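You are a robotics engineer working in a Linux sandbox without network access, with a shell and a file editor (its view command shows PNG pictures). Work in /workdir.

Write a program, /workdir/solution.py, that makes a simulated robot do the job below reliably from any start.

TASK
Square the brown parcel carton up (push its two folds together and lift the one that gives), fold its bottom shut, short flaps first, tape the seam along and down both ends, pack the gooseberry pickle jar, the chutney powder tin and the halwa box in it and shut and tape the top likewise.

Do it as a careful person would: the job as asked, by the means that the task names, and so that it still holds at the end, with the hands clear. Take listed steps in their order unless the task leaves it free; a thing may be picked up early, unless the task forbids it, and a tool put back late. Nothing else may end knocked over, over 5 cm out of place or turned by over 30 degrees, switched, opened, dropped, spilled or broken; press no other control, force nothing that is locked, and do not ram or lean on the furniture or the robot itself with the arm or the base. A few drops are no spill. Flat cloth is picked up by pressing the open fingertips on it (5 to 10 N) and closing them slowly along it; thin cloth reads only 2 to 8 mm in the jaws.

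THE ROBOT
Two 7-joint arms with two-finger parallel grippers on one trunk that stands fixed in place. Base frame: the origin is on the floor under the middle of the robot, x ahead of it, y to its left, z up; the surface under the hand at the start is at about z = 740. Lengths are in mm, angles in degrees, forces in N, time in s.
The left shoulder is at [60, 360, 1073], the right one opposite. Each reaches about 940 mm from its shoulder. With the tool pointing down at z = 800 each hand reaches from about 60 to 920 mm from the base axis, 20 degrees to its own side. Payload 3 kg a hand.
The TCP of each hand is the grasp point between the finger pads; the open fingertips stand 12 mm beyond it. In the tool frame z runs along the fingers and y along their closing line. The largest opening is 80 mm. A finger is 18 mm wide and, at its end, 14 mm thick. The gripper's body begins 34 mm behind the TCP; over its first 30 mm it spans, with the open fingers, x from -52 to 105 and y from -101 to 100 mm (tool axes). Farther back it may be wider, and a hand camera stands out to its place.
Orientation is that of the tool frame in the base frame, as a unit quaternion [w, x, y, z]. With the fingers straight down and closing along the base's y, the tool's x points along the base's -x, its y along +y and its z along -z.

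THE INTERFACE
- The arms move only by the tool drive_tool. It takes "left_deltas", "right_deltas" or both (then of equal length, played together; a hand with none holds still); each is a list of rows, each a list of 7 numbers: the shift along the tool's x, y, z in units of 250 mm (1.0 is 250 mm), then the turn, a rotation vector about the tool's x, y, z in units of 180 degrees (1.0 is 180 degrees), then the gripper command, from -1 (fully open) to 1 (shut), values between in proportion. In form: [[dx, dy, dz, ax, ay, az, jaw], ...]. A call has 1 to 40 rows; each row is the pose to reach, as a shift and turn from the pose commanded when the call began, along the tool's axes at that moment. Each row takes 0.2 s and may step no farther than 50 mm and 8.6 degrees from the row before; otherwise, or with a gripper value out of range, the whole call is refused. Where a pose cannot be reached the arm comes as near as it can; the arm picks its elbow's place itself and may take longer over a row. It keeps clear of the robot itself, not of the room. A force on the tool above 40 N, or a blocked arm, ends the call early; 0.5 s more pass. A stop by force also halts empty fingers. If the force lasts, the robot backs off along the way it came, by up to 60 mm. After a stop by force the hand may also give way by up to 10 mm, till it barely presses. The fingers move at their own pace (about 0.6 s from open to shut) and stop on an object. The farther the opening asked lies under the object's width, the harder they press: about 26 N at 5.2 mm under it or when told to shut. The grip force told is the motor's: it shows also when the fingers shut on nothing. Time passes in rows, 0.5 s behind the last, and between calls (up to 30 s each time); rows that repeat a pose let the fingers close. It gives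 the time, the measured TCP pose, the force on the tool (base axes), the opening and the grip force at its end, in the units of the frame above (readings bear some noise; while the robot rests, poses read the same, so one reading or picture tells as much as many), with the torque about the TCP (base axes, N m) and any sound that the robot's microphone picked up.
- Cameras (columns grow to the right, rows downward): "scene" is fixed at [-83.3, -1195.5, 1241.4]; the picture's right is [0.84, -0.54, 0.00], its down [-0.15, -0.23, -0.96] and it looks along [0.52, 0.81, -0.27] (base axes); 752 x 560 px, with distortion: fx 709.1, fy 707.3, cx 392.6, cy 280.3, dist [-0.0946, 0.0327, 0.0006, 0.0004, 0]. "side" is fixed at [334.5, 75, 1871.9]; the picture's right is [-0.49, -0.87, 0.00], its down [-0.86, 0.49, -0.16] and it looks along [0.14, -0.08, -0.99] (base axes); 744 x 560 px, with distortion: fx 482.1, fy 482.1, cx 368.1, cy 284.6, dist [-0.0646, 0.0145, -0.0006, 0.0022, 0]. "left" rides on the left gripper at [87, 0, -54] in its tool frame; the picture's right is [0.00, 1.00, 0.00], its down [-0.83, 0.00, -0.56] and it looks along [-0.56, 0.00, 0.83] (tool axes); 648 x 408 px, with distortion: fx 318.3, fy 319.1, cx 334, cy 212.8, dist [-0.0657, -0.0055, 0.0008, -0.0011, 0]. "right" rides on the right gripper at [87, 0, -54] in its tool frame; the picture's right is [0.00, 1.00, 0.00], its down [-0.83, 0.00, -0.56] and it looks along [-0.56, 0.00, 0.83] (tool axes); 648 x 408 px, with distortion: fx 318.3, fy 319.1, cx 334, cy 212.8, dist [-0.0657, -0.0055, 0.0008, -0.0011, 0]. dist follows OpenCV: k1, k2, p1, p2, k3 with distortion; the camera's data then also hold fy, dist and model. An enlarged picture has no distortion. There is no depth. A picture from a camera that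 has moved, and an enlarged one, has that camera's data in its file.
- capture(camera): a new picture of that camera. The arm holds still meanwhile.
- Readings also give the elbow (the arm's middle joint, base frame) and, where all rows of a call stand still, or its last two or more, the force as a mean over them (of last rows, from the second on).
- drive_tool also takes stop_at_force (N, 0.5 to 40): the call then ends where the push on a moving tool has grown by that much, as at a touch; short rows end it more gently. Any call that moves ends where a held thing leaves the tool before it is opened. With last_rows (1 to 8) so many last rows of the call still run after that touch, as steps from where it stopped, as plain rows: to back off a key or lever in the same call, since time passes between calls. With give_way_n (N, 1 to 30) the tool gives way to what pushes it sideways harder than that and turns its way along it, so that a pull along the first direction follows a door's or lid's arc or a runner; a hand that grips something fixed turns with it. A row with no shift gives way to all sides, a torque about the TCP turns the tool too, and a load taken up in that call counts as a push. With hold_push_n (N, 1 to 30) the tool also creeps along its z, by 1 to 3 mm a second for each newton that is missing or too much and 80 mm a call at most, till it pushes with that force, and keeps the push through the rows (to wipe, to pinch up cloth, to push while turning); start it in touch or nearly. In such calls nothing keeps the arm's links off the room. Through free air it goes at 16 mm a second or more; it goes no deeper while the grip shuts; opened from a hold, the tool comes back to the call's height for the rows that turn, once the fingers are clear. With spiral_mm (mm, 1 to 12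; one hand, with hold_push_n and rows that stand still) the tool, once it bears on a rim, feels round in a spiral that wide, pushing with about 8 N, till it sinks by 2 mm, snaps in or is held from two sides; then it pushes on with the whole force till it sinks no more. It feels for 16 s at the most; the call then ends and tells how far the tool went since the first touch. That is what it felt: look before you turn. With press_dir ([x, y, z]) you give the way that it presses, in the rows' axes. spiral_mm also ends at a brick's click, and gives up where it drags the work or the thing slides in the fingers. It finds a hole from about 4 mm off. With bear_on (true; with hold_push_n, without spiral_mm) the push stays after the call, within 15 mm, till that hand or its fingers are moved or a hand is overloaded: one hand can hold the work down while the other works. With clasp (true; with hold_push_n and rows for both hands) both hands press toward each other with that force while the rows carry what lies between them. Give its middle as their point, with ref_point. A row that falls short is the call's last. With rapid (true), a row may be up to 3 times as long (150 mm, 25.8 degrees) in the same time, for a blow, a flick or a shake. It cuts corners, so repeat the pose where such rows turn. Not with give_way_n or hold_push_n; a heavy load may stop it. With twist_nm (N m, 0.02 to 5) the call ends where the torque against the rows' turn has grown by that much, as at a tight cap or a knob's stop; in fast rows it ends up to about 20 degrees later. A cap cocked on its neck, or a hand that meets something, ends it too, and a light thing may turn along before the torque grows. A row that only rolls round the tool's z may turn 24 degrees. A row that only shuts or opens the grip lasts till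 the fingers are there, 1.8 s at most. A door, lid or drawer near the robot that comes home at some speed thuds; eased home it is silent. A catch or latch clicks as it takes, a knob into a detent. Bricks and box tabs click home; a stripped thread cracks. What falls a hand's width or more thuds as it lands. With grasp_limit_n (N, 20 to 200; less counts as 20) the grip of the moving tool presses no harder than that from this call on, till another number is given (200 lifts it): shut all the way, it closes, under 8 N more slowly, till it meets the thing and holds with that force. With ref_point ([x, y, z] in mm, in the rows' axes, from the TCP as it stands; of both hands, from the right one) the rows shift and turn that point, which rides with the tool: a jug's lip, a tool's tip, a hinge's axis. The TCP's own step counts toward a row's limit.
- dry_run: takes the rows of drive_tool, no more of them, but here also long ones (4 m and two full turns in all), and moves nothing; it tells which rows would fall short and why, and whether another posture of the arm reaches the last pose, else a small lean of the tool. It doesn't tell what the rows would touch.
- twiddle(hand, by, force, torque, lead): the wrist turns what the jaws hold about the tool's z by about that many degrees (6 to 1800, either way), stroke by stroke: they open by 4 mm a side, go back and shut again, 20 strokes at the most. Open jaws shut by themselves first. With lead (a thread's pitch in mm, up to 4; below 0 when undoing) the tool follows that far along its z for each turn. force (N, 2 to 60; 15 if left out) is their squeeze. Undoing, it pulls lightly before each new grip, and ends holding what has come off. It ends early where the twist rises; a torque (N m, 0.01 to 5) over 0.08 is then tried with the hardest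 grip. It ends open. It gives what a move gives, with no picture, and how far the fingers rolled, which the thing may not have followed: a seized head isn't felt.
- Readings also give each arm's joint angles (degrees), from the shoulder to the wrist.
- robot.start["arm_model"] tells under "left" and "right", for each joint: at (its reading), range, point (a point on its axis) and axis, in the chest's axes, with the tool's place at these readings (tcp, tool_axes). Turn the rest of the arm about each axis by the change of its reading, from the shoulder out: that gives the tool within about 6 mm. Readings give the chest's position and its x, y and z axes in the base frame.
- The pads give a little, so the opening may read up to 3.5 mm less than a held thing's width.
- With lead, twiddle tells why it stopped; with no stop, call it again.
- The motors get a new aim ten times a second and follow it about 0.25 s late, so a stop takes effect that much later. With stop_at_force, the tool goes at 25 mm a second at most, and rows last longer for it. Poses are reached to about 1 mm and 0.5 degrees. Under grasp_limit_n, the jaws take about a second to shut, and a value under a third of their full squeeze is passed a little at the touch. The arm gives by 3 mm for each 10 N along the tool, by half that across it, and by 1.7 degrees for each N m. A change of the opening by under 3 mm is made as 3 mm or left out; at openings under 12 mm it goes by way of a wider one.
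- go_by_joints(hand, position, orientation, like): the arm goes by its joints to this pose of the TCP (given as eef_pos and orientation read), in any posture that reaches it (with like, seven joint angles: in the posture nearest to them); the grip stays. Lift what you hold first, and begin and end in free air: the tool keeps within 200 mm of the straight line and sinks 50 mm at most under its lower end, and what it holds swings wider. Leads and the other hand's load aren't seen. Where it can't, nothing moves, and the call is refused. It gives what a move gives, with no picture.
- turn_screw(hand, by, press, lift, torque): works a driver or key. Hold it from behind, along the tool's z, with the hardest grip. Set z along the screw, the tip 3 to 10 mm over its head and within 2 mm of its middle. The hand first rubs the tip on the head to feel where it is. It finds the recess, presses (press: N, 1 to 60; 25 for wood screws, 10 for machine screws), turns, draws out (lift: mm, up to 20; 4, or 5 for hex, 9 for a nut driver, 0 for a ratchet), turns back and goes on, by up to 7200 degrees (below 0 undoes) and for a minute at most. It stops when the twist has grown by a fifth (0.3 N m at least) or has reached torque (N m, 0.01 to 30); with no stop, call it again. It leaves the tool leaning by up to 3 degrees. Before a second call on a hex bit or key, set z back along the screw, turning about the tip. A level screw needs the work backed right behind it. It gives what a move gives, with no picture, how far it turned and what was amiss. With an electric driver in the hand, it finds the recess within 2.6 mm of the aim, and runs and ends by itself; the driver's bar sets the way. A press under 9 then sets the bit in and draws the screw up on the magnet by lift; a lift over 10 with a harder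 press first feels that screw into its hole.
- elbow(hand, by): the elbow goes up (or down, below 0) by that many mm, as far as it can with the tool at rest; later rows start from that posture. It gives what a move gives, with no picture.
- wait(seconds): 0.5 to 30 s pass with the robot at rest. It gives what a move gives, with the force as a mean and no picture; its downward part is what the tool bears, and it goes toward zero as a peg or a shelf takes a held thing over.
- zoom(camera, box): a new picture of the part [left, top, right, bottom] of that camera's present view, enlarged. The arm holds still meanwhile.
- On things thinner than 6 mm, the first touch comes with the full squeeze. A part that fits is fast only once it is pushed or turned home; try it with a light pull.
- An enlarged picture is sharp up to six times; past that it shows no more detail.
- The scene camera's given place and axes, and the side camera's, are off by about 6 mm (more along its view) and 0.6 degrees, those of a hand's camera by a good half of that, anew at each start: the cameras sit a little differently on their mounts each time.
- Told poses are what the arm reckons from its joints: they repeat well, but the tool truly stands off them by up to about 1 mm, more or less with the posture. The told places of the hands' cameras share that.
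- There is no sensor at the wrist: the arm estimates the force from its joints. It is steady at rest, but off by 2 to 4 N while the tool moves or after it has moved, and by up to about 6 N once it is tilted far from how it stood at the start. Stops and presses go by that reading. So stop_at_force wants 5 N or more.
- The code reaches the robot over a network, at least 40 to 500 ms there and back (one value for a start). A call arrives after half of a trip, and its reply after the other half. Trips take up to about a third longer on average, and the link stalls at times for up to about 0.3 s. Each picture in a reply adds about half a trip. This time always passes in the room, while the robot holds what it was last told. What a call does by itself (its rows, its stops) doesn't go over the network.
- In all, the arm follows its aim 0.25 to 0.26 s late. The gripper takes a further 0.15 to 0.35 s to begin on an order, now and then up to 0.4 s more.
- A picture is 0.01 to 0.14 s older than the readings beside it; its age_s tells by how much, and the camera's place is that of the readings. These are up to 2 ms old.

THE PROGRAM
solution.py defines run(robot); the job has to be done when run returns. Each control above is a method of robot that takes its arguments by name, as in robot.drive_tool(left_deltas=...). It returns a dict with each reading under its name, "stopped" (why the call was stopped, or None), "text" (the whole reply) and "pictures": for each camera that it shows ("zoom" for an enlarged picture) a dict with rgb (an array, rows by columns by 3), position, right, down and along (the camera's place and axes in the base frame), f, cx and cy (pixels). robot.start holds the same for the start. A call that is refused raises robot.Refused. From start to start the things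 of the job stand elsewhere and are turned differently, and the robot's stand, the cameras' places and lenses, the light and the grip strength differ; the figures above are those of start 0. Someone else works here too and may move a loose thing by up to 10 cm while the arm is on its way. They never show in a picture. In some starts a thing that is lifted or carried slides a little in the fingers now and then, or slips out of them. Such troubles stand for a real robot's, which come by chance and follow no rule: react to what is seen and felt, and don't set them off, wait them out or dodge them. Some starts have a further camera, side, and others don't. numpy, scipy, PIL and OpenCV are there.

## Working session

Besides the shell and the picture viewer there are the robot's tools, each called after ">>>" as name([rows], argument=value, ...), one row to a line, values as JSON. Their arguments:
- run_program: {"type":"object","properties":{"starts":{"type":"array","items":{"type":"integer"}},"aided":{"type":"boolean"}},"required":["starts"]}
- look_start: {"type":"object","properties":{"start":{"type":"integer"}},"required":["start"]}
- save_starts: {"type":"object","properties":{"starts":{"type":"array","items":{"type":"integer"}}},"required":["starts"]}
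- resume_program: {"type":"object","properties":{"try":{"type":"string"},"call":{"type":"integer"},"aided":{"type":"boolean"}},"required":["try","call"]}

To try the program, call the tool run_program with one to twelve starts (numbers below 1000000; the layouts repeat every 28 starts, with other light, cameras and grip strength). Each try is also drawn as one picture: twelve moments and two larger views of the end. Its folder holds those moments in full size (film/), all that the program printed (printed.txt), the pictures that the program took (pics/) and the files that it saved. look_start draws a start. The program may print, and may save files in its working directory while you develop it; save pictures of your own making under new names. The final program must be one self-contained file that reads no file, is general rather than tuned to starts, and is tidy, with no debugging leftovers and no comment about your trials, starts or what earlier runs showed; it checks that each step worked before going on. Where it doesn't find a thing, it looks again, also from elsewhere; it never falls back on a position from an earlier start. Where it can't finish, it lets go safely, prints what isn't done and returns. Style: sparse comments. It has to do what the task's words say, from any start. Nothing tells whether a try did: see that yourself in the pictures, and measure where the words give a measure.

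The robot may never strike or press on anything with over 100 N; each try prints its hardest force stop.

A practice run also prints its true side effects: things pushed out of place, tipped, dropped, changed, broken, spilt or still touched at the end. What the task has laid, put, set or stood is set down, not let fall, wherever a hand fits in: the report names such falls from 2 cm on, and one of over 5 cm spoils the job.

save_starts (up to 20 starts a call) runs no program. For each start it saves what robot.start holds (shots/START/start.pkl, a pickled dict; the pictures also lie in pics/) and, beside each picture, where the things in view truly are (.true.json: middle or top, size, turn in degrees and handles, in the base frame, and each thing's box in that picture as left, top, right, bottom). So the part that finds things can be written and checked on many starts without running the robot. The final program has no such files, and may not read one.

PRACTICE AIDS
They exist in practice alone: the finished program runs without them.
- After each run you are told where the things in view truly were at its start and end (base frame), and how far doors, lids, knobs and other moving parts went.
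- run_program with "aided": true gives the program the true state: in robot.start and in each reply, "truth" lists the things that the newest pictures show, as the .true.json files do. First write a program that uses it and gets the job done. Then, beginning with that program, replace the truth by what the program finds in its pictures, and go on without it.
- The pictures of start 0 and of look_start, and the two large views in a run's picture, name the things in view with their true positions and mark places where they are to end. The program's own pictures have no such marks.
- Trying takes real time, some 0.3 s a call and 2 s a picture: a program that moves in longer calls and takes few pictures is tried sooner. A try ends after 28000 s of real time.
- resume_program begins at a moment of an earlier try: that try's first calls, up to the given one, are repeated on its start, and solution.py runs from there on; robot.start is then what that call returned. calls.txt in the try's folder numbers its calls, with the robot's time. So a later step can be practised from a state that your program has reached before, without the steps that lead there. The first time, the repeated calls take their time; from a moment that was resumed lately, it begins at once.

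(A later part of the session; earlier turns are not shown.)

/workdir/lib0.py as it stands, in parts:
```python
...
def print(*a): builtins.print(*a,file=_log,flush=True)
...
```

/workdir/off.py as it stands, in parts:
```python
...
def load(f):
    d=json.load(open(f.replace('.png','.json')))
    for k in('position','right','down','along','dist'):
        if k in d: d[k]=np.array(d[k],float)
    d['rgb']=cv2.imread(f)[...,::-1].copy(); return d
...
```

View /workdir/view/a.png

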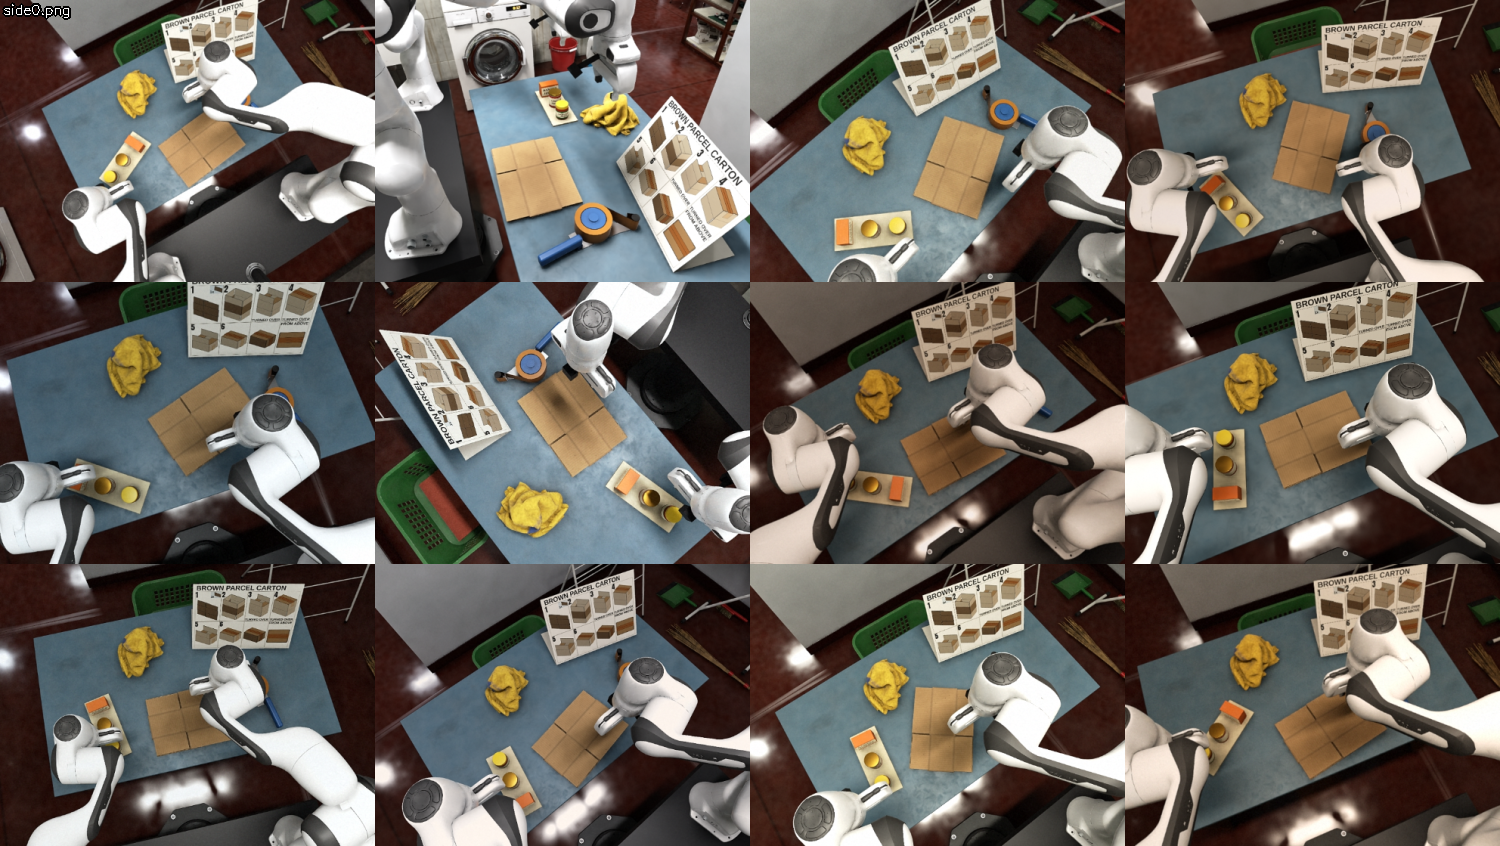

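```bash
cd /workdir && ls -la && wc -l *.py && cat lib0.py
```

```text
total 136
drwxr-xr-x  7 agent agent  4096 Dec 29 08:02 .
drwxr-xr-x 22 root  root   4096 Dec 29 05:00 ..
-rw-r--r--  1 agent agent  1408 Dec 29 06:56 cl.py
-rw-r--r--  1 agent agent  1078 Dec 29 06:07 exp1.py
-rw-r--r--  1 agent agent   583 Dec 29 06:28 exp2.py
-rw-r--r--  1 agent agent   729 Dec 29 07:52 exp3.py
-rw-r--r--  1 agent agent  1963 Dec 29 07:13 fl.py
-rw-r--r--  1 agent agent  1661 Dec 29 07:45 gun.py
-rw-r--r--  1 agent agent  1620 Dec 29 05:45 kin.py
-rw-r--r--  1 agent agent   583 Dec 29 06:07 kt.py
-rw-r--r--  1 agent agent  1448 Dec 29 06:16 kt2.py
-rw-r--r--  1 agent agent   969 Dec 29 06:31 kt3.py
-rw-r--r--  1 agent agent   903 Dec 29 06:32 kt4.py
-rw-r--r--  1 agent agent   798 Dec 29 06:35 kt5.py
-rw-r--r--  1 agent agent  1054 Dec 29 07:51 kt6.py
-rw-r--r--  1 agent agent   651 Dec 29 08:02 kt7.py
-rwxr-xr-x  1 agent agent   112 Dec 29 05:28 last.sh
-rw-r--r--  1 agent agent  1705 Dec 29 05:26 lay.py
-rw-r--r--  1 agent agent  7845 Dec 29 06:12 lib0.py
-rw-r--r--  1 agent agent  1311 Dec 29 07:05 lib1.py
-rw-r--r--  1 agent agent     0 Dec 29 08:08 log.txt
-rw-r--r--  1 agent agent   676 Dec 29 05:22 mont.py
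-rw-r--r--  1 agent agent   829 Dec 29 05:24 off.py
drwxr-xr-x  2 agent agent  4096 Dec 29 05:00 pics
drwxr-xr-x 44 agent agent  4096 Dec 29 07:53 runs
drwxr-xr-x 30 agent agent  4096 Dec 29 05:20 shots
-rw-r--r--  1 agent agent 16537 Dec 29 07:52 solution.py
-rw-r--r--  1 agent agent  3023 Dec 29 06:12 sq.py
drwxr-xr-x  3 agent agent  4096 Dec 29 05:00 start0
drwxr-xr-x  2 agent agent  4096 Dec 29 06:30 view
   22 cl.py
   19 exp1.py
   11 exp2.py
   12 exp3.py
   38 fl.py
   25 gun.py
   28 kin.py
   13 kt.py
   30 kt2.py
   21 kt3.py
   14 kt4.py
   13 kt5.py
   19 kt6.py
   13 kt7.py
   29 lay.py
  142 lib0.py
   27 lib1.py
   15 mont.py
   19 off.py
  294 solution.py
   49 sq.py
  853 total
import numpy as np, cv2, math
from scipy.spatial.transform import Rotation as Rot, Slerp
np.set_printoptions(precision=1, suppress=True, linewidth=200)
def V(*a): return np.array(a, float)
def unit(v):
    v=np.asarray(v,float); return v/np.linalg.norm(v)
def q2R(q): return Rot.from_quat([q[1],q[2],q[3],q[0]]).as_matrix()
def R2q(R):
    q=Rot.from_matrix(R).as_quat(); return [float(q[3]),float(q[0]),float(q[1]),float(q[2])]
def rot(axis,deg): return Rot.from_rotvec(unit(axis)*math.radians(deg)).as_matrix()
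def frame(z,x):
    z=unit(z); x=np.asarray(x,float); x=unit(x-z*(x@z)); return np.column_stack([x,np.cross(z,x),z])
DOWN=frame([0,0,-1],[-1,0,0])
UP=V(0,0,1)
class Bot:
    def __init__(s,robot):
        s.r=robot; s.last=robot.start; s.jaw={}; s.cmd={}
        for h in('left','right'):
            s.cmd[h]=s.pose(h)
            w=s.last[h+'_grip_width']
            s.jaw[h]=1.0 if s.last[h+'_grasp_force']>3 else 1-w/40
    def pose(s,h): return np.array(s.last[h+'_eef_pos'],float),q2R(s.last[h+'_orientation'])
    def F(s,h): return np.array(s.last[h+'_ft_force'],float)
    def show(s,tag=''):
        L=s.last
        print(tag,'t',L['t'],'stopped',L['stopped'])
        for h in('left','right'):
            print('   ',h,L[h+'_eef_pos'],'F',L[h+'_ft_force'],'T',L[h+'_torque'],'w',L[h+'_grip_width'],L[h+'_grasp_force'],'q',L[h+'_joint angles'])
    def rows(s,paths,**kw):
        n=max(len(p) for p in paths.values())
        for i in range(0,n,40):
            args={}
            for h,p in paths.items():
                p=list(p)+[p[-1]]*(n-len(p)); p0,R0=s.cmd[h]
                args[h+'_deltas']=[[*map(float,R0.T@(a-p0)/250),*map(float,Rot.from_matrix(R0.T@R).as_rotvec()/math.pi),float(np.clip(j,-1,1))] for a,R,j in p[i:i+40]]
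            s.last=s.r.drive_tool(**args,**kw)
            for h,p in paths.items():
                e=p[min(i+39,len(p)-1)]; s.jaw[h]=e[2]
                m=s.pose(h)
                off=np.linalg.norm(m[0]-e[0])>8+.4*np.linalg.norm(s.F(h)) or math.degrees(Rot.from_matrix(m[1].T@e[1]).magnitude())>7
                if off and not s.last['stopped']: s.last['stopped']='short '+h; print('SHORT',s.last['text'][:400])
                s.cmd[h]=m if s.last['stopped'] else (e[0],e[1])
            if s.last['stopped']: break
        return s.last
    def seg(s,a,b,step=45,turn=8,n=None):
        ang=math.degrees(Rot.from_matrix(a[1].T@b[1]).magnitude())
        n=n or max(1,math.ceil(np.linalg.norm(b[0]-a[0])/step),math.ceil(ang/turn))
        rv=Rot.from_matrix(a[1].T@b[1]).as_rotvec()
        return [(a[0]+(b[0]-a[0])*t,a[1]@Rot.from_rotvec(rv*t).as_matrix(),b[2]) for t in np.arange(1,n+1)/n]
    def path(s,h,way,step=45,turn=8):
        a=(*s.cmd[h],s.jaw[h]); out=[]
        for w in way:
            b=(np.asarray(w[0],float) if w[0] is not None else a[0], w[1] if len(w)>1 and w[1] is not None else a[1], 1-w[2]/40 if len(w)>2 and w[2] is not None else a[2])
            out+=s.seg(a,b,step,turn); a=b
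        return out
    def go(s,left=None,right=None,step=45,turn=8,**kw):
        return s.rows({h:s.path(h,w,step,turn) for h,w in(('left',left),('right',right)) if w},**kw)
def look_pose(cam,target,xhint):
    al=unit(np.asarray(target,float)-cam); r=np.cross(np.asarray(xhint,float),al); r=unit(r); d=np.cross(al,r)
    C=np.column_stack([r,d,al]); T=np.column_stack([V(0,1,0),unit([-.83,0,-.56]),unit([-.56,0,.83])])
    R=C@T.T
    return np.asarray(cam,float)-R@V(87,0,-54),R
def proj(pic,P):
    P=np.asarray(P,float)-pic['position']; z=P@pic['along']; x=P@pic['right']/z; y=P@pic['down']/z
    d=pic.get('dist')
    if d is not None:
        r2=x*x+y*y; k=1+d[0]*r2+d[1]*r2*r2
        x,y=x*k+2*d[2]*x*y+d[3]*(r2+2*x*x),y*k+d[2]*(r2+2*y*y)+2*d[3]*x*y
    return np.stack([pic['cx']+pic['f']*x,pic['cy']+pic.get('fy',pic['f'])*y],-1)
def campic(b,cam):
    if cam not in b.r.start['pictures']: b.r.start['pictures'][cam]=b.r.capture(camera=cam)['pictures'][cam]
    pic=dict(b.r.start['pictures'][cam])
    if cam in('left','right'):
        p,R=b.pose(cam); pic.update(position=p+R@V(87,0,-54),right=R@V(0,1,0),down=R@unit([-.83,0,-.56]),along=R@unit([-.56,0,.83]))
    return pic
def zoom_at(b,cam,P,half):
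    pic=campic(b,cam); u,v=proj(pic,P); H,W=pic['rgb'].shape[:2]
    hy=half*pic['f']/((np.asarray(P)-pic['position'])@pic['along']); hx=hy*W/H
    hx,hy=min(hx,W/2),min(hy,H/2)
    u=np.clip(u,hx,W-hx); v=np.clip(v,hy,H-hy)
    b.last=b.r.zoom(camera=cam,box=[int(u-hx),int(v-hy),int(u+hx),int(v+hy)]) if 0 else b.last
    return b.r.zoom(camera=cam,box=[int(u-hx),int(v-hy),int(u+hx),int(v+hy)])
def truth(r):
    t=r['truth']
    return {x['name'].replace('brown parcel ',''):x for x in t}
def ctruth(b,cams=('side',),tag=''):
    T={}
    for c in cams:
        r=b.r.capture(camera=c); T.update(truth(r))
    s=tag+' '
    if 'carton' in T: x=T['carton']; s+=f"front {x['centre']} yaw {x['yaw']} tilt {x['tilt']} "
    if 'carton inside' in T: x=T['carton inside']; s+=f"in {x['top']} {x['yaw']} "
    s+=' '.join(f"{''.join(w[:2] for w in n.split()[1:3])}={x['now']:.1f}" for n,x in sorted(T.items()) if 'now' in x)
    print(s); return T
def brief(b,tag=''):
    L=b.last
    print(tag,'t',L['t'],(L['stopped'] or '')[:70],'|',' | '.join(f"{h[0]} {np.array(L[h+'_eef_pos'])} F{np.array(L[h+'_ft_force'])} w{L[h+'_grip_width']}" for h in('left','right')))
import builtins,os
_log=open('log.txt','w')
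def print(*a): builtins.print(*a,file=_log,flush=True)
def wall(b,tag=''):
    T=truth(b.r.capture(camera='side')); w=[x['now'] if 'back' not in n else 180-x['now'] for n,x in T.items() if 'wall' in n]
    x=T.get('carton',{})
    print(tag,'FL',b.F('left'),'FR',b.F('right'),'L',b.pose('left')[0],'R',b.pose('right')[0],'th',w[:1],x.get('centre'),x.get('tilt'),(b.last['stopped'] or '')[:50])
    return w[0] if w else 0
def sind(a): return math.sin(math.radians(a))
def cosd(a): return math.cos(math.radians(a))

def gunT(b,cam='side',tag=''):
    T=truth(b.r.capture(camera=cam))
    for n,x in T.items():
        if 'tape' in n: print(tag,n,{k:v for k,v in x.items() if k not in('name','box')})
    return T

def joints(b,h,p,R,like=None):
    kw={} if like is None else {'like':[float(v) for v in like]}
    b.last=b.r.go_by_joints(hand=h,position=[float(v) for v in p],orientation=R2q(R),**kw); b.cmd[h]=b.pose(h)
    print('joints',h,b.last[h+'_joint angles'],b.last['stopped'],np.linalg.norm(b.cmd[h][0]-p))
def state(b,tag='',cams=('side',)):
    T={}
    for c in cams: T.update(truth(b.r.capture(camera=c)))
    x=T.get('carton',{})
    print(tag,'FL',b.F('left'),'FR',b.F('right'),x.get('centre'),x.get('yaw'),x.get('tilt'),' '.join(f"{''.join(w[0] for w in n.split()[1:3])}={x['now']:.0f}" for n,x in sorted(T.items()) if 'now' in x),(b.last['stopped'] or '')[:60])
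    return T
def cfit(T,th=None):
    w=[x['now'] if 'back' not in n else 180-x['now'] for n,x in T.items() if 'wall' in n]
    th=w[0] if w else (th or 90); d=140*V(cosd(th),0,sind(th)); n=V(-sind(th),0,cosd(th)); A,B=V(-100,0,0),V(100,0,0)
    M={'left wall':A+d,'right wall':B,'back wall':B+d}; P,Q=[],[]
    for e,g in(('bottom',-1),('top',1)):
        M.update({f'front {e} flap':V(0,51*g,-1.3),f'back {e} flap':d+V(0,51*g,1.9),f'left {e} flap':A+d/2+1.7*n+V(0,47*g,0),f'right {e} flap':B+d/2-1.7*n+V(0,47*g,0)})
    for k,v in M.items():
        if 'carton '+k in T:
            x=T['carton '+k]; P.append(v); Q.append(x['pivot'])
            if 'wall' in k: P.append(v+V(0,-100,0)); Q.append(V(*x['pivot'])+100*V(*x['axis']))
    if 'carton' in T: P.append(V(0,0,-1.3)); Q.append(T['carton']['centre'])
    P,Q=np.array(P,float),np.array(Q,float)
    R=Rot.align_vectors(Q-Q.mean(0),P-P.mean(0))[0].as_matrix()
    return Q.mean(0)-R@P.mean(0),R,th
def alltr(b,cams=('side',)):
    T={}
    for c in cams: T.update(truth(b.r.capture(camera=c)))
    return T
```

```bash
cd /workdir && cat kin.py lib1.py sq.py cl.py
```

```text
class Arm:
    def __init__(s,start,h):
        m=start['arm_model'][h]; C=np.array(start['chest axes'],float).T; o=np.array(start['chest position'],float)
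        s.q0=np.array(m['at'],float); s.lo,s.hi=np.array(m['range'],float).T
        s.pt=np.array(m['point'],float)@C.T+o; s.ax=np.array([unit(C@a) for a in np.array(m['axis'],float)])
        s.tcp=C@np.array(m['tcp'],float)+o; s.R=Rot.from_matrix(C@np.array(m['tool_axes'],float).T).as_matrix()
        s.K=np.array([[[0,-a[2],a[1]],[a[2],0,-a[0]],[-a[1],a[0],0]] for a in s.ax]); s.K2=s.K@s.K
    def fk(s,q):
        a=np.radians(q-s.q0); E=np.eye(3)+np.sin(a)[:,None,None]*s.K+(1-np.cos(a))[:,None,None]*s.K2
        R=np.eye(3); t=np.zeros(3); P=np.empty((7,3)); A=np.empty((7,3))
        for i in range(7):
            P[i]=R@s.pt[i]+t; A[i]=R@s.ax[i]; R=R@E[i]; t=P[i]-R@s.pt[i]
        return R@s.tcp+t,R@s.R,P,A
    def step(s,q,p,R,null=None):
        p0,R0,P,A=s.fk(q)
        J=np.vstack([np.cross(A,p0-P).T/300,A.T]); e=np.r_[(p-p0)/300,cv2.Rodrigues(R@R0.T)[0][:,0]]
        Ji=J.T@np.linalg.inv(J@J.T+1e-4*np.eye(6)); d=Ji@e
        if null is not None: n=np.radians(null); d+=n-Ji@(J@n)
        d*=min(1,.35/max(1e-9,abs(d).max()))
        return q+np.degrees(d),np.linalg.norm(e)
    def ik(s,q,p,R,n=40,centre=0):
        q=np.array(q,float)
        for _ in range(n):
            u=(2*q-s.lo-s.hi)/(s.hi-s.lo)
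            q,e=s.step(q,p,R,-centre*np.sign(u)*abs(u)**5 if centre else None); q=np.clip(q,s.lo,s.hi)
            if e<1e-3 and not centre: break
        return q,e
    def margin(s,q): return float(np.minimum(q-s.lo,s.hi-q).min())
import pickle
_st=pickle.load(open('/workdir/shots/21/start.pkl','rb'))
ARM={h:Arm(_st,h) for h in('left','right')}
def track(a,q,path,cen=3):
    m=99; Q=[]
    for p,R in path:
        if cen: q,e=a.ik(q,p,R,2,centre=cen)
        q,e=a.ik(q,p,R,15); m=min(m,a.margin(q) if e<3e-3 else -e*100); Q.append(q)
    return m,Q
def cands(a,q0,p,R,n=8):
    rng=np.random.default_rng(0); out=[]
    for i in range(n):
        q,e=a.ik(q0 if i==0 else np.clip(q0+rng.normal(0,45,7),a.lo,a.hi),p,R,50,centre=8)
        q,e=a.ik(q,p,R,20)
        if e<2e-3: out.append(q)
    return out
def plan(b,h,P,n=8):
    a=ARM[h]; q0=np.array(b.last[h+'_joint angles']); k=len(P)//2; res=[]
    for q in cands(a,q0,*P[k],n):
        m1,Q1=track(a,q,P[k:]); m2,Q2=track(a,q,P[:k][::-1]); res.append((min(m1,m2),Q2[-1],Q1[-1]))
    if not res: return -99,None
    res.sort(key=lambda r:-(min(r[0],25)-.01*abs(r[1]-q0).sum()))
    print('plan',h,round(res[0][0]),res[0][1].round(),res[0][2].round()); return res[0][0],res[0][1]
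def qs(b): return f"qL{np.round(b.last['left_joint angles'])} qR{np.round(b.last['right_joint angles'])}"
def dry(b,h,path):
    p0,R0=b.cmd[h]
    return b.r.dry_run(**{h+'_deltas':[[*map(float,R0.T@(a-p0)/250),*map(float,Rot.from_matrix(R0.T@R).as_rotvec()/math.pi),float(b.jaw[h])] for a,R in path]})
def open_up(b,c,ex,shift=60,top=88,hold=0):
    def L(s,z,tl):
        R=frame(ex*sind(tl)-UP*cosd(tl),ex); return c+ex*s+UP*(z+18*sind(tl))-R@V(9,0,12),R
    def Rr(s,z,tr=0):
        R=frame(-ex*sind(tr)-UP*cosd(tr),-ex); return c+ex*s+UP*z-R@V(9,0,12),R
    b.go(left=[(*L(-110,120,8),50),L(-110,15,8)],right=[(*Rr(250,120),50),Rr(250,15)])
    b.go(left=[L(-110,0,8),L(-101,0,8)],right=[Rr(250,9.),Rr(241,9.)],step=5)
    b.go(left=[L(-94,0,8)],right=[Rr(234,10.5)],step=2); wall(b)
    def at(th,sh):
        k=float(np.interp(th,[2,8,20,90],[6,6,4,4])); tl=float(np.clip(th-30,8,50))
        g=math.degrees(18*(sind(tl)-sind(8))/200)
        return L(-100+k+sh,np.interp(th,[12,30],[0,1.5]),tl),Rr(100+140*cosd(th-g)-k+sh,5.+140*sind(th-g)-2*(1-cosd(th)),0)
    last=2
    for th in(15,40,60,75,top,70,55,42):
        ths=np.linspace(last,th,int(abs(th-last)/2.5)+2)[1:]
        sh=(lambda t:float(np.interp(t,[30,70],[0,shift]))) if th>last else (lambda t:shift); last=th
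        b.rows({'left':[(*at(t,sh(t))[0],-.25) for t in ths],'right':[(*at(t,sh(t))[1],-.25) for t in ths]}); wall(b,th)
        if b.last['stopped']: break
        if th==75 and hold:
            for i in range(2): b.last=b.r.wait(seconds=hold); wall(b,'hold')
    b.go(right=[(b.cmd['right'][0]+ex*25,)],left=[(b.cmd['left'][0]-ex*20,)],step=8)
    b.go(right=[(b.cmd['right'][0]+UP*150,)],left=[(b.cmd['left'][0]+UP*250,)])
    return wall(b)
def cframe(b):
    o,R,th=cfit(alltr(b)); ex=unit(R[:,0]*V(1,1,0)); o[2]=740
    return o,ex,np.cross(UP,ex)
def Vee(c,ex,th,dz,t,ds=0,w=40):
    ez=np.cross(UP,ex); R=frame(-ex*sind(t)-UP*cosd(t),-ez)
    return c+ex*(100+140*cosd(th)-35+ds)+UP*(7+140*sind(th)+dz)-R@V(0,w/2,12),R,1-w/40
def round2(b,c,ex,th0,shift=75,top=130,wait=0):
    def L(s,z,tl):
        R=frame(ex*sind(tl)-UP*cosd(tl),ex); return c+ex*s+UP*(z+18*sind(tl))-R@V(9,0,12),R
    b.go(left=[(*L(-115,120,15),50),L(-115,5,15),L(-104,1.5,15)],right=[(*Vee(c,ex,th0,80,20,12)[:2],40),Vee(c,ex,th0,4,20,12)[:2]])
    ths=np.linspace(th0,84,20); sh=np.interp(ths,[50,84],[0,shift])
    b.rows({'left':[(*L(-101+s,1.5,float(np.clip(t-28,15,50))),-.25) for t,s in zip(ths,sh)],
            'right':[Vee(c+ex*s,ex,t,np.interp(t,[th0,78,84],[4,3,2]),20) for t,s in zip(ths,sh)]}); wall(b,'84')
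    c=c+ex*shift
    b.rows({'right':[Vee(c,ex,86,-1,20),Vee(c,ex,88,-4,20)]}); wall(b,'press')
    b.go(left=[(b.cmd['left'][0]-ex*30+UP*10,),(b.cmd['left'][0]-ex*60+UP*220,),(b.cmd['left'][0]-ex*260+UP*260,)]); wall(b,'left off')
    return bend(b,c,ex,88,top,20)
def bend(b,c,ex,th0,top,t0=0):
    P=lambda t:Vee(c,ex,t,np.interp(t,[90,120],[-4,-2]),np.interp(t,[90,110],[t0,0]))
    last=th0
    for th in(110,top,105):
        b.rows({'right':[P(t) for t in np.linspace(last,th,int(abs(th-last)/3)+2)[1:]]}); wall(b,th); last=th; 
        if th==top: t0=0
    b.rows({'right':[Vee(c,ex,t,np.interp(t,[60,105],[3,-3]),0) for t in np.arange(102,59,-3)]}); wall(b,60)
    b.go(right=[(b.cmd['right'][0]+UP*60,)])
    return wall(b,'rest')
HH=('left','right')
def stand_up(b,o,ex,th,goal,yaw,h='left',p0=35,r=48):
    ez=np.cross(UP,ex); H=140*sind(th)+7; c0=V(o[0],o[1],740+H/2)+ex*70*cosd(th)
    def grip(be,ph,t,lift,cam,slide=0):
        Q=rot(UP,yaw*t)@rot(-ex,be); c=c0+(goal-c0)*t+ez*slide; c[2]=740+121*sind(be)+H/2*cosd(be)+lift
        d=rot(-ex,ph)@ez
        return c+Q@(UP*(H/2-1.7)-ez*51-d*r),Q@frame(d,ex*cam)
    def carry(cam): return [grip(8+82*t,np.interp(t,[0,1],[p0-8,0]),t,np.interp(t,[0,.3,1],[0,12,15]),cam,9*(1-t)) for t in np.linspace(0,1,19)]
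    best=None
    for cam in(1,-1):
        P=carry(cam); at=(grip(0,0,0,0,cam)[0],P[0][1]); pre=(at[0]-ez*55+UP*5,at[1]); hi=(pre[0]+UP*130,at[1])
        m,q=plan(b,h,[hi,pre,at]+P[::3])
        if best is None or m>best[0]+3: best=(m,q,P,at,pre,hi)
    m,q,P,at,pre,hi=best
    joints(b,h,*hi,q)
    b.go(**{h:[(*pre,80),at]},step=25); state(b,'at'); print(qs(b))
    b.rows({h:[(*at,0)]+b.seg((*at,0),(*P[0],.25),step=8)+[(*P[0],1)]}); state(b,'pinch'); print(b.last[h+'_grip_width'],b.last[h+'_grasp_force'])
    for S in(P[1:7],P[7:13],P[13:]):
        b.rows({h:[(*p,1) for p in S]}); T=state(b,'carry'); print(qs(b),b.last[h+'_grip_width']); o2,R2,_=cfit(T); print(o2,R2.T.round(2).tolist())
        if b.last['stopped']: return
    b.go(**{h:[(b.cmd[h][0]-UP*15,)]},step=4); state(b,'down')
    b.go(**{h:[(None,None,40),(b.cmd[h][0]+UP*80,)]}); return state(b,'off')
```

```bash
cd /workdir && cat fl.py gun.py exp3.py
```

```text
def ufit(T):
    o,R,th=cfit(T); e=unit(R[:,0]*V(1,1,0)); n=unit(R[:,2]*V(1,1,0))
    c=o+70*(e*cosd(th)+n*sind(th)); return V(c[0],c[1],740),e,n,th
def reach(b,h,way,up=120):
    hi=(way[0][0]+UP*up,way[0][1]); m,q=plan(b,h,[hi]+way); joints(b,h,*hi,q)
def crease_short(b,c,e,zh,deep=-7,p=37,cam=1):
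    def P(g,s,z):
        inw=-g*e; R=frame(inw*cosd(p)-UP*sind(p),UP*cam)
        return c+g*e*(101.7-s)+UP*(zh+z)-R@V(-9*cam,0,12),R
    G={'left':-1,'right':1}
    for h,g in G.items(): reach(b,h,[P(g,-45,35),P(g,17,deep)],90)
    def mv(*W,**kw): b.go(**{h:[(*P(g,*w),0) for w in W] for h,g in G.items()},**kw)
    mv((-45,35)); print(qs(b))
    for W in(((-15,35),(0,32)),((17,22),),((17,5),),((17,deep),),((17,10),),((17,30),(-10,45),(-45,60))):
        mv(*W,step=6); T=state(b,W[-1]); print(ufit(T))
        if b.last['stopped']: return
    b.go(**{h:[(b.cmd[h][0]+UP*80+g*e*120,)] for h,g in G.items()}); return T
def press_short(b,c,e,n,zh,h='right',off=25):
    R=frame(-UP,n); P=lambda s,z:(c+n*off+e*s+UP*(zh+z+12),R)
    reach(b,h,[P(0,85),P(0,-30)],30)
    b.go(**{h:[(*P(0,85),80)]})
    for W in(((0,0),),((0,-12),),((0,-20),),((0,45),)):
        b.go(**{h:[P(*w) for w in W]},step=10); T=state(b,W[-1],('side','right'))
        if b.last['stopped']: return
def pusher(c,n,g,p,cam,zh=172):
    R=frame(g*n*cosd(p)-UP*sind(p),UP*cam)
    Q=lambda s,z:(c+g*n*(s-71.7)+UP*(zh+z)-R@V(0,0,12),R)
    f=V(sind(p),cosd(p))
    edge=[V(70*sind(a)-1.75*cosd(a),70*cosd(a)+1.75*sind(a))+(9-u)*f for a,u in zip((-3,5,13,21,29),(3,6.5,9.5,12,14))]
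    return Q,[edge[0]-V(25,-1)]+edge,f*9
def fold_long(b,h,c,n,g,p,cam,zh=172):
    Q,E,f=pusher(c,n,g,p,cam,zh); W=[E[:2],E[2:4],E[4:],[V(36,35)+f],[V(32,15)+f],[V(28,-4)+f]]
    reach(b,h,[Q(-80,110),Q(*E[1]),Q(*W[-1][-1])],90)
    b.go(**{h:[(*Q(-80,110),30)]}); print(qs(b))
    for w in W:
        b.go(**{h:[Q(*x) for x in w]},step=8); state(b,w[-1])
        if b.last['stopped']: return
    return Q,f
def toolM(al,cam=1):
    x=V(-cosd(al),0,-sind(al))*cam; z=V(sind(al),0,-cosd(al)); return np.column_stack([x,np.cross(z,x),z])
def gunpose(roller,t,psi,M):
    gx=-UP*cosd(psi)-t*sind(psi); gz=np.cross(UP,t); G=np.column_stack([gx,np.cross(gz,gx),gz])
    return roller-G@V(188.5,-33,0),G@M
def gstate(b,tag,cam='right'):
    T=truth(b.r.capture(camera=cam)); p,R=b.pose('right'); s=''
    for n,x in T.items():
        if 'tape gun' in n:
            s+=f" c{R.T@(V(*x['centre'])-p)} h{R.T@(V(*x['handles'][0])-p)}"
        elif 'tape' in n: s+=f" {n} { {k:v for k,v in x.items() if k not in('name','box')} }"
    L=b.last; snd=[l for l in L['text'].split('\n') if 'sound' in l or 'heard' in l]
    print(tag,p,'F',b.F('right'),'T',L['right_torque'],'w',L['right_grip_width'],L['right_grasp_force'],s,snd,(L['stopped'] or '')[:60])
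def sounds(b): return [l for l in b.last['text'].split('\n') if not l.startswith(('left_','right_','t:','chest','truth')) and len(l)<200]
def fetch_gun(b):
    b.go(right=[(V(500,-400,1050),DOWN)])
    T=truth(b.r.capture(camera='right')); g=T['blue tape gun']
    G=rot(UP,g['yaw']); o=V(*g['centre'])
    p=o+G@V(-47,-17.5,0); R=frame(-UP,-G[:,0])
    b.go(right=[(p+UP*100,R,60),(p,)]); b.go(right=[(None,None,0)]*3)
    b.go(right=[(p+UP*60,)],step=10); b.go(right=[(p+UP*330,)],step=25); gstate(b,'lifted')
    return p,R
def st(b,e,tag):
    n=np.cross(UP,e); F=b.F('right'); L=b.F('left'); print(tag,'R',V(F@e,F@n,F[2]),'L',V(L@e,L@n,L[2]),'T',round(V(*b.last['right_torque'])@n,2),b.last['right_grip_width'],[l for l in b.last['text'].split('\n') if 'heard' in l],b.last['stopped'])
    return 'snap' in b.last['text']
def run(robot):
    b=Bot(robot); c,e,n,th=ufit(alltr(b)); print(c,e,n,th)
    M=toolM(18); G=lambda s,z,ps,y=0:gunpose(c+e*s+n*y+UP*(174+z),e,ps,M)
    b.go(left=[(b.cmd['left'][0]-UP*4,)],right=[G(-122,-42,4)],step=10); st(b,e,'free')
    for s in(-118,-115,-113,-111,-109,-106,-103,-99,-95):
        b.go(right=[G(s,-42,4)]); st(b,e,s)
    gstate(b,'pried')
    b.go(right=[G(-128,-25,4)],step=10); st(b,e,'free'); gstate(b,'free')
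    b.go(right=[G(-100,-25,4)],step=30); st(b,e,'quick')
    b.go(right=[G(-140,-10,4)],step=10); st(b,e,'free'); gstate(b,'free')
    b.go(right=[G(-95,-10,4)],step=48); st(b,e,'quicker'); gstate(b,'quicker')
    b.go(right=[G(-140,-10,4)],step=10); st(b,e,'free'); gstate(b,'free'); state(b)
```

```bash
cd /workdir && cat mont.py off.py lay.py last.sh; ls runs; ls runs/043_start21 runs/043_start21/film; tail -5 runs/043_start21/calls.txt | cut -c1-250; python3 -c "
import json
t=json.load(open('shots/21/pics/000_side.true.json'))
for x in (t if isinstance(t,list) else t.get('things',t)): print(x)
" 2>&1 | cut -c1-330
```

```text
import sys,cv2,numpy as np
# usage: mont.py out cols width files...
out,cols,w=sys.argv[1],int(sys.argv[2]),int(sys.argv[3])
ims=[]
for f in sys.argv[4:]:
    i=cv2.imread(f); i=cv2.resize(i,(w,int(i.shape[0]*w/i.shape[1])),interpolation=cv2.INTER_AREA)
    t='/'.join(f.split('/')[-1:]); cv2.putText(i,t,(3,14),0,.45,(0,0,0),3); cv2.putText(i,t,(3,14),0,.45,(255,255,255),1)
    ims.append(i)
rows=[]
for k in range(0,len(ims),cols):
    r=ims[k:k+cols]; H=max(i.shape[0] for i in r)
    r=[np.pad(i,((0,H-i.shape[0]),(0,0),(0,0))) for i in r]
    while len(r)<cols: r.append(np.zeros_like(r[0]))
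    rows.append(np.hstack(r))
cv2.imwrite('view/'+out+'.png',np.vstack(rows))
import json,cv2,numpy as np
exec(open('/workdir/lib0.py').read())
def load(f):
    d=json.load(open(f.replace('.png','.json')))
    for k in('position','right','down','along','dist'):
        if k in d: d[k]=np.array(d[k],float)
    d['rgb']=cv2.imread(f)[...,::-1].copy(); return d
def ray(pic,u,v):
    x=(u-pic['cx'])/pic['f']; y=(v-pic['cy'])/pic.get('fy',pic['f'])
    if pic.get('dist') is not None:
        x,y=cv2.undistortPoints(np.array([[[x,y]]],float),np.eye(3),pic['dist'])[0,0]
    return unit(pic['along']+x*pic['right']+y*pic['down'])
def onz(pic,u,v,z):
    d=ray(pic,u,v); return pic['position']+d*(z-pic['position'][2])/d[2]
def tri(obs):
    A=np.zeros((3,3)); b=np.zeros(3)
    for pic,u,v in obs:
        d=ray(pic,u,v); M=np.eye(3)-np.outer(d,d); A+=M; b+=M@pic['position']
    return np.linalg.solve(A,b)
exec(open('/workdir/off.py').read())
import pickle,glob
def alltruth(s):
    T={}
    for f in glob.glob(f'/workdir/shots/{s}/pics/*.true.json'):
        d=json.load(open(f)); L=[v for v in d.values() if isinstance(v,list)][0]
        T.update({x['name'].replace('brown parcel ',''):x for x in L})
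    return T
def ortho(pic,z,x0=150,x1=1150,y0=-850,y1=600,res=3):
    X,Y=np.meshgrid(np.arange(x1,x0,-res),np.arange(y1,y0,-res),indexing='ij')
    uv=proj(pic,np.stack([X,Y,np.full(X.shape,z)],-1)).astype(np.float32)
    return cv2.remap(pic['rgb'],uv[...,0],uv[...,1],cv2.INTER_LINEAR)
if __name__=='__main__':
    ims=[]
    for s in range(28):
        st=pickle.load(open(f'shots/{s}/start.pkl','rb')); T=alltruth(s)
        pic=min((st['pictures'][c] for c in('scene','side')),key=lambda p:p['along'][2])
        im=ortho(pic,742,res=3.7)[...,::-1].copy()
        def px(p): return (int((600-p[1])/3.7),int((1150-p[0])/3.7))
        def box(c,yaw,a0,a1,b0,b1,col):
            R=rot(UP,yaw); cv2.polylines(im,[np.array([px(V(*c)+R@V(a,b,0)) for a,b in[(a0,b0),(a1,b0),(a1,b1),(a0,b1)]])],True,col,1)
        yaw=T['carton inside']['yaw']; c=V(*T['carton inside']['top'])+rot(UP,yaw)@V(0,45,0)
        box(c,yaw,-100,240,-120,120,(0,0,255))
        for n in('blue tape gun','food board','carton leaflet'):
            if n in T: x=T[n]; box(x['centre'],x['yaw'],-x['size'][0]/2,x['size'][0]/2,-x['size'][1]/2,x['size'][1]/2,(0,255,0))
        cv2.circle(im,px((500,0)),3,(255,255,255),-1)
        cv2.putText(im,str(s),(5,20),0,.7,(255,255,255),2); ims.append(im)
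    while len(ims)%5: ims.append(ims[0]*0)
    cv2.imwrite('view/a.png',np.vstack([np.hstack(ims[i:i+5]) for i in range(0,len(ims),5)]))
#!/bin/bash
d=$(ls -d /workdir/runs/* | sort | tail -1); echo $d
cat $d/log.txt 2>/dev/null | cut -c1-${1:-230}
003_start0
004_start0
005_start21
006_start21
007_start21
008_start21
009_start21
010_start21
011_start21
012_start21
013_start21
014_start21
015_start21
016_start21
017_start21
018_start21
019_start21
020_start21
021_start21
022_start21
023_start21
024_start21
025_start21
026_start21
027_start21
028_start21
029_start21
030_start21
031_start21
032_start21
033_start21
034_start21
035_start21
036_start21
037_start21
038_start21
039_start21
040_start21
041_start21
042_start21
043_start21
044_start21
runs/043_start21:
calls.txt
film
film.png
log.txt
pics
printed.txt
solution.py

runs/043_start21/film:
00_261s.png
01_261s.png
02_261s.png
03_276s.png
04_276s.png
05_276s.png
06_276s.png
07_276s.png
08_276s.png
09_285s.png
10_285s.png
11_285s.png
242 283.6 s drive_tool
243 284.4 s drive_tool
244 284.5 s capture
245 284.6 s capture
246 284.8 s zoom
{'name': 'brown parcel carton', 'centre': [490.0, -10.0, 742.0], 'size': [200.0, 101.0, 4.0], 'yaw': -90.0, 'tilt': 0, 'foot_top_z': [740.0, 743.0]}
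{'name': 'gooseberry pickle jar', 'centre': [606.0, 249.0, 782.0], 'size': [54.0, 54.0, 68.0], 'yaw': 59.0, 'tilt': 0, 'foot_top_z': [748.0, 816.0], 'box': [523, 349, 556, 382]}
{'name': 'brown parcel carton inside', 'top': [445.0, -10.0, 813.0], 'size': [188.0, 128.0], 'yaw': -90.0}
{'name': 'chutney powder tin', 'centre': [529.0, 295.0, 783.0], 'size': [55.0, 55.0, 70.0], 'yaw': 59.0, 'tilt': 0, 'foot_top_z': [748.0, 818.0], 'box': [541, 310, 576, 345]}
{'name': 'halwa box', 'centre': [452.0, 341.0, 778.0], 'size': [80.0, 40.0, 60.0], 'yaw': 59.0, 'tilt': 0, 'foot_top_z': [748.0, 808.0], 'box': [551, 271, 601, 313]}
{'name': 'brown parcel carton back wall', 'centre': [490.0, -150.0, 751.0], 'moves': 'turns', 'axis': [-1.0, 0.0, 0.0], 'pivot': [490.0, -250.0, 749.0], 'now': 178.0, 'shut_open': [90.0, 0.0], 'box': [291, 294, 390, 343]}
{'name': 'brown parcel carton left wall', 'centre': [490.0, 20.0, 748.0], 'moves': 'turns', 'axis': [-1.0, 0.0, 0.0], 'pivot': [490.0, -50.0, 749.0], 'now': 2.0, 'shut_open': [90.0, 0.0], 'box': [387, 295, 457, 340]}
{'name': 'brown parcel carton back bottom flap', 'centre': [404.0, -150.0, 751.0], 'handles': [[376.0, -182.0, 751.0]], 'moves': 'turns', 'axis': [0.0, -1.0, 0.0], 'pivot': [439.0, -150.0, 751.0], 'now': 0.0, 'shut_open': [90.0, 0.0], 'box': [294, 265, 386, 296]}
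{'name': 'brown parcel carton right wall', 'centre': [490.0, -180.0, 744.0], 'moves': 'turns', 'axis': [-1.0, 0.0, 0.0], 'pivot': [490.0, -110.0, 743.0], 'now': 2.0, 'shut_open': [90.0, 0.0]}
{'name': 'brown parcel carton front bottom flap', 'centre': [404.0, -10.0, 742.0], 'handles': [[376.0, 22.0, 742.0]], 'moves': 'turns', 'axis': [0.0, 1.0, 0.0], 'pivot': [439.0, -10.0, 742.0], 'now': 0.0, 'shut_open': [90.0, 0.0], 'box': [386, 264, 450, 295]}
{'name': 'brown parcel carton back top flap', 'centre': [576.0, -150.0, 751.0], 'handles': [[604.0, -150.0, 751.0]], 'moves': 'turns', 'axis': [0.0, 1.0, 0.0], 'pivot': [541.0, -150.0, 751.0], 'now': 0.0, 'shut_open': [90.0, 0.0], 'box': [293, 340, 388, 376]}
{'name': 'brown parcel carton left bottom flap', 'centre': [408.0, 20.0, 748.0], 'handles': [[380.0, -2.0, 749.0]], 'moves': 'turns', 'axis': [0.0, -1.0, 0.03], 'pivot': [443.0, 20.0, 748.0], 'now': 0.0, 'shut_open': [90.0, 0.0], 'box': [388, 265, 452, 296]}
{'name': 'brown parcel carton front top flap', 'centre': [576.0, -10.0, 742.0], 'handles': [[604.0, -10.0, 742.0]], 'moves': 'turns', 'axis': [0.0, -1.0, 0.0], 'pivot': [541.0, -10.0, 742.0], 'now': 0.0, 'shut_open': [90.0, 0.0], 'box': [361, 342, 457, 376]}
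{'name': 'brown parcel carton right bottom flap', 'centre': [408.0, -180.0, 744.0], 'handles': [[380.0, -158.0, 743.0]], 'moves': 'turns', 'axis': [0.0, 1.0, -0.03], 'pivot': [443.0, -180.0, 744.0], 'now': -0.0, 'shut_open': [90.0, 0.0]}
{'name': 'brown parcel carton left top flap', 'centre': [572.0, 20.0, 748.0], 'handles': [[600.0, 20.0, 748.0]], 'moves': 'turns', 'axis': [0.0, 1.0, -0.03], 'pivot': [537.0, 20.0, 748.0], 'now': 0.0, 'shut_open': [90.0, 0.0], 'box': [390, 338, 457, 373]}
{'name': 'food board', 'centre': [529.0, 295.0, 744.0], 'size': [110.0, 270.0, 8.0], 'yaw': 59.0, 'tilt': 0, 'foot_top_z': [740.0, 748.0], 'box': [501, 269, 603, 402]}
```

View /workdir/start0/pics/000_scene.png

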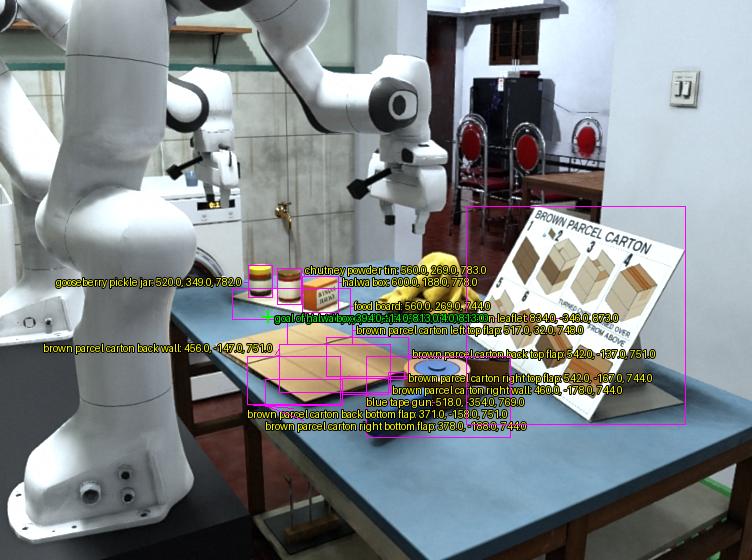

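```bash
cd /workdir && cat runs/043_start21/log.txt | tail -12 | cut -c1-220; ls runs/043_start21/pics | tail -8; python3 mont.py out 2 600 runs/043_start21/film/11_285s.png $(ls runs/043_start21/pics/*.png | tail -3)
```

```text
[464.7 -86.  740. ] [-0.5 -0.9  0. ] [ 0.9 -0.5 -0. ] 88.6
195 R [-2.5 -0.6 -5.3] L [-1.   0.2  0.1] T 0.03 22.0 [] None
200 R [-3.2 -0.1 -5.4] L [-0.6  0.4  0.3] T 0.05 22.0 [] None
205 R [-3.3 -0.4 -5.8] L [-0.5  0.   0. ] T -0.09 22.0 ['heard: snap'] None
 FL [0.3 0.4 0. ] FR [ 1.4  3.  -5.8] [404.0, -47.0, 861.0] -121.0 90 bb=90 bt=2 bw=91 fb=90 ft=2 lb=90 lw=89 rb=90 rt=0 rw=89 
286_side.json
286_side.png
290_side.json
290_side.png
291_left.json
291_left.png
292_zoom.json
292_zoom.png
```

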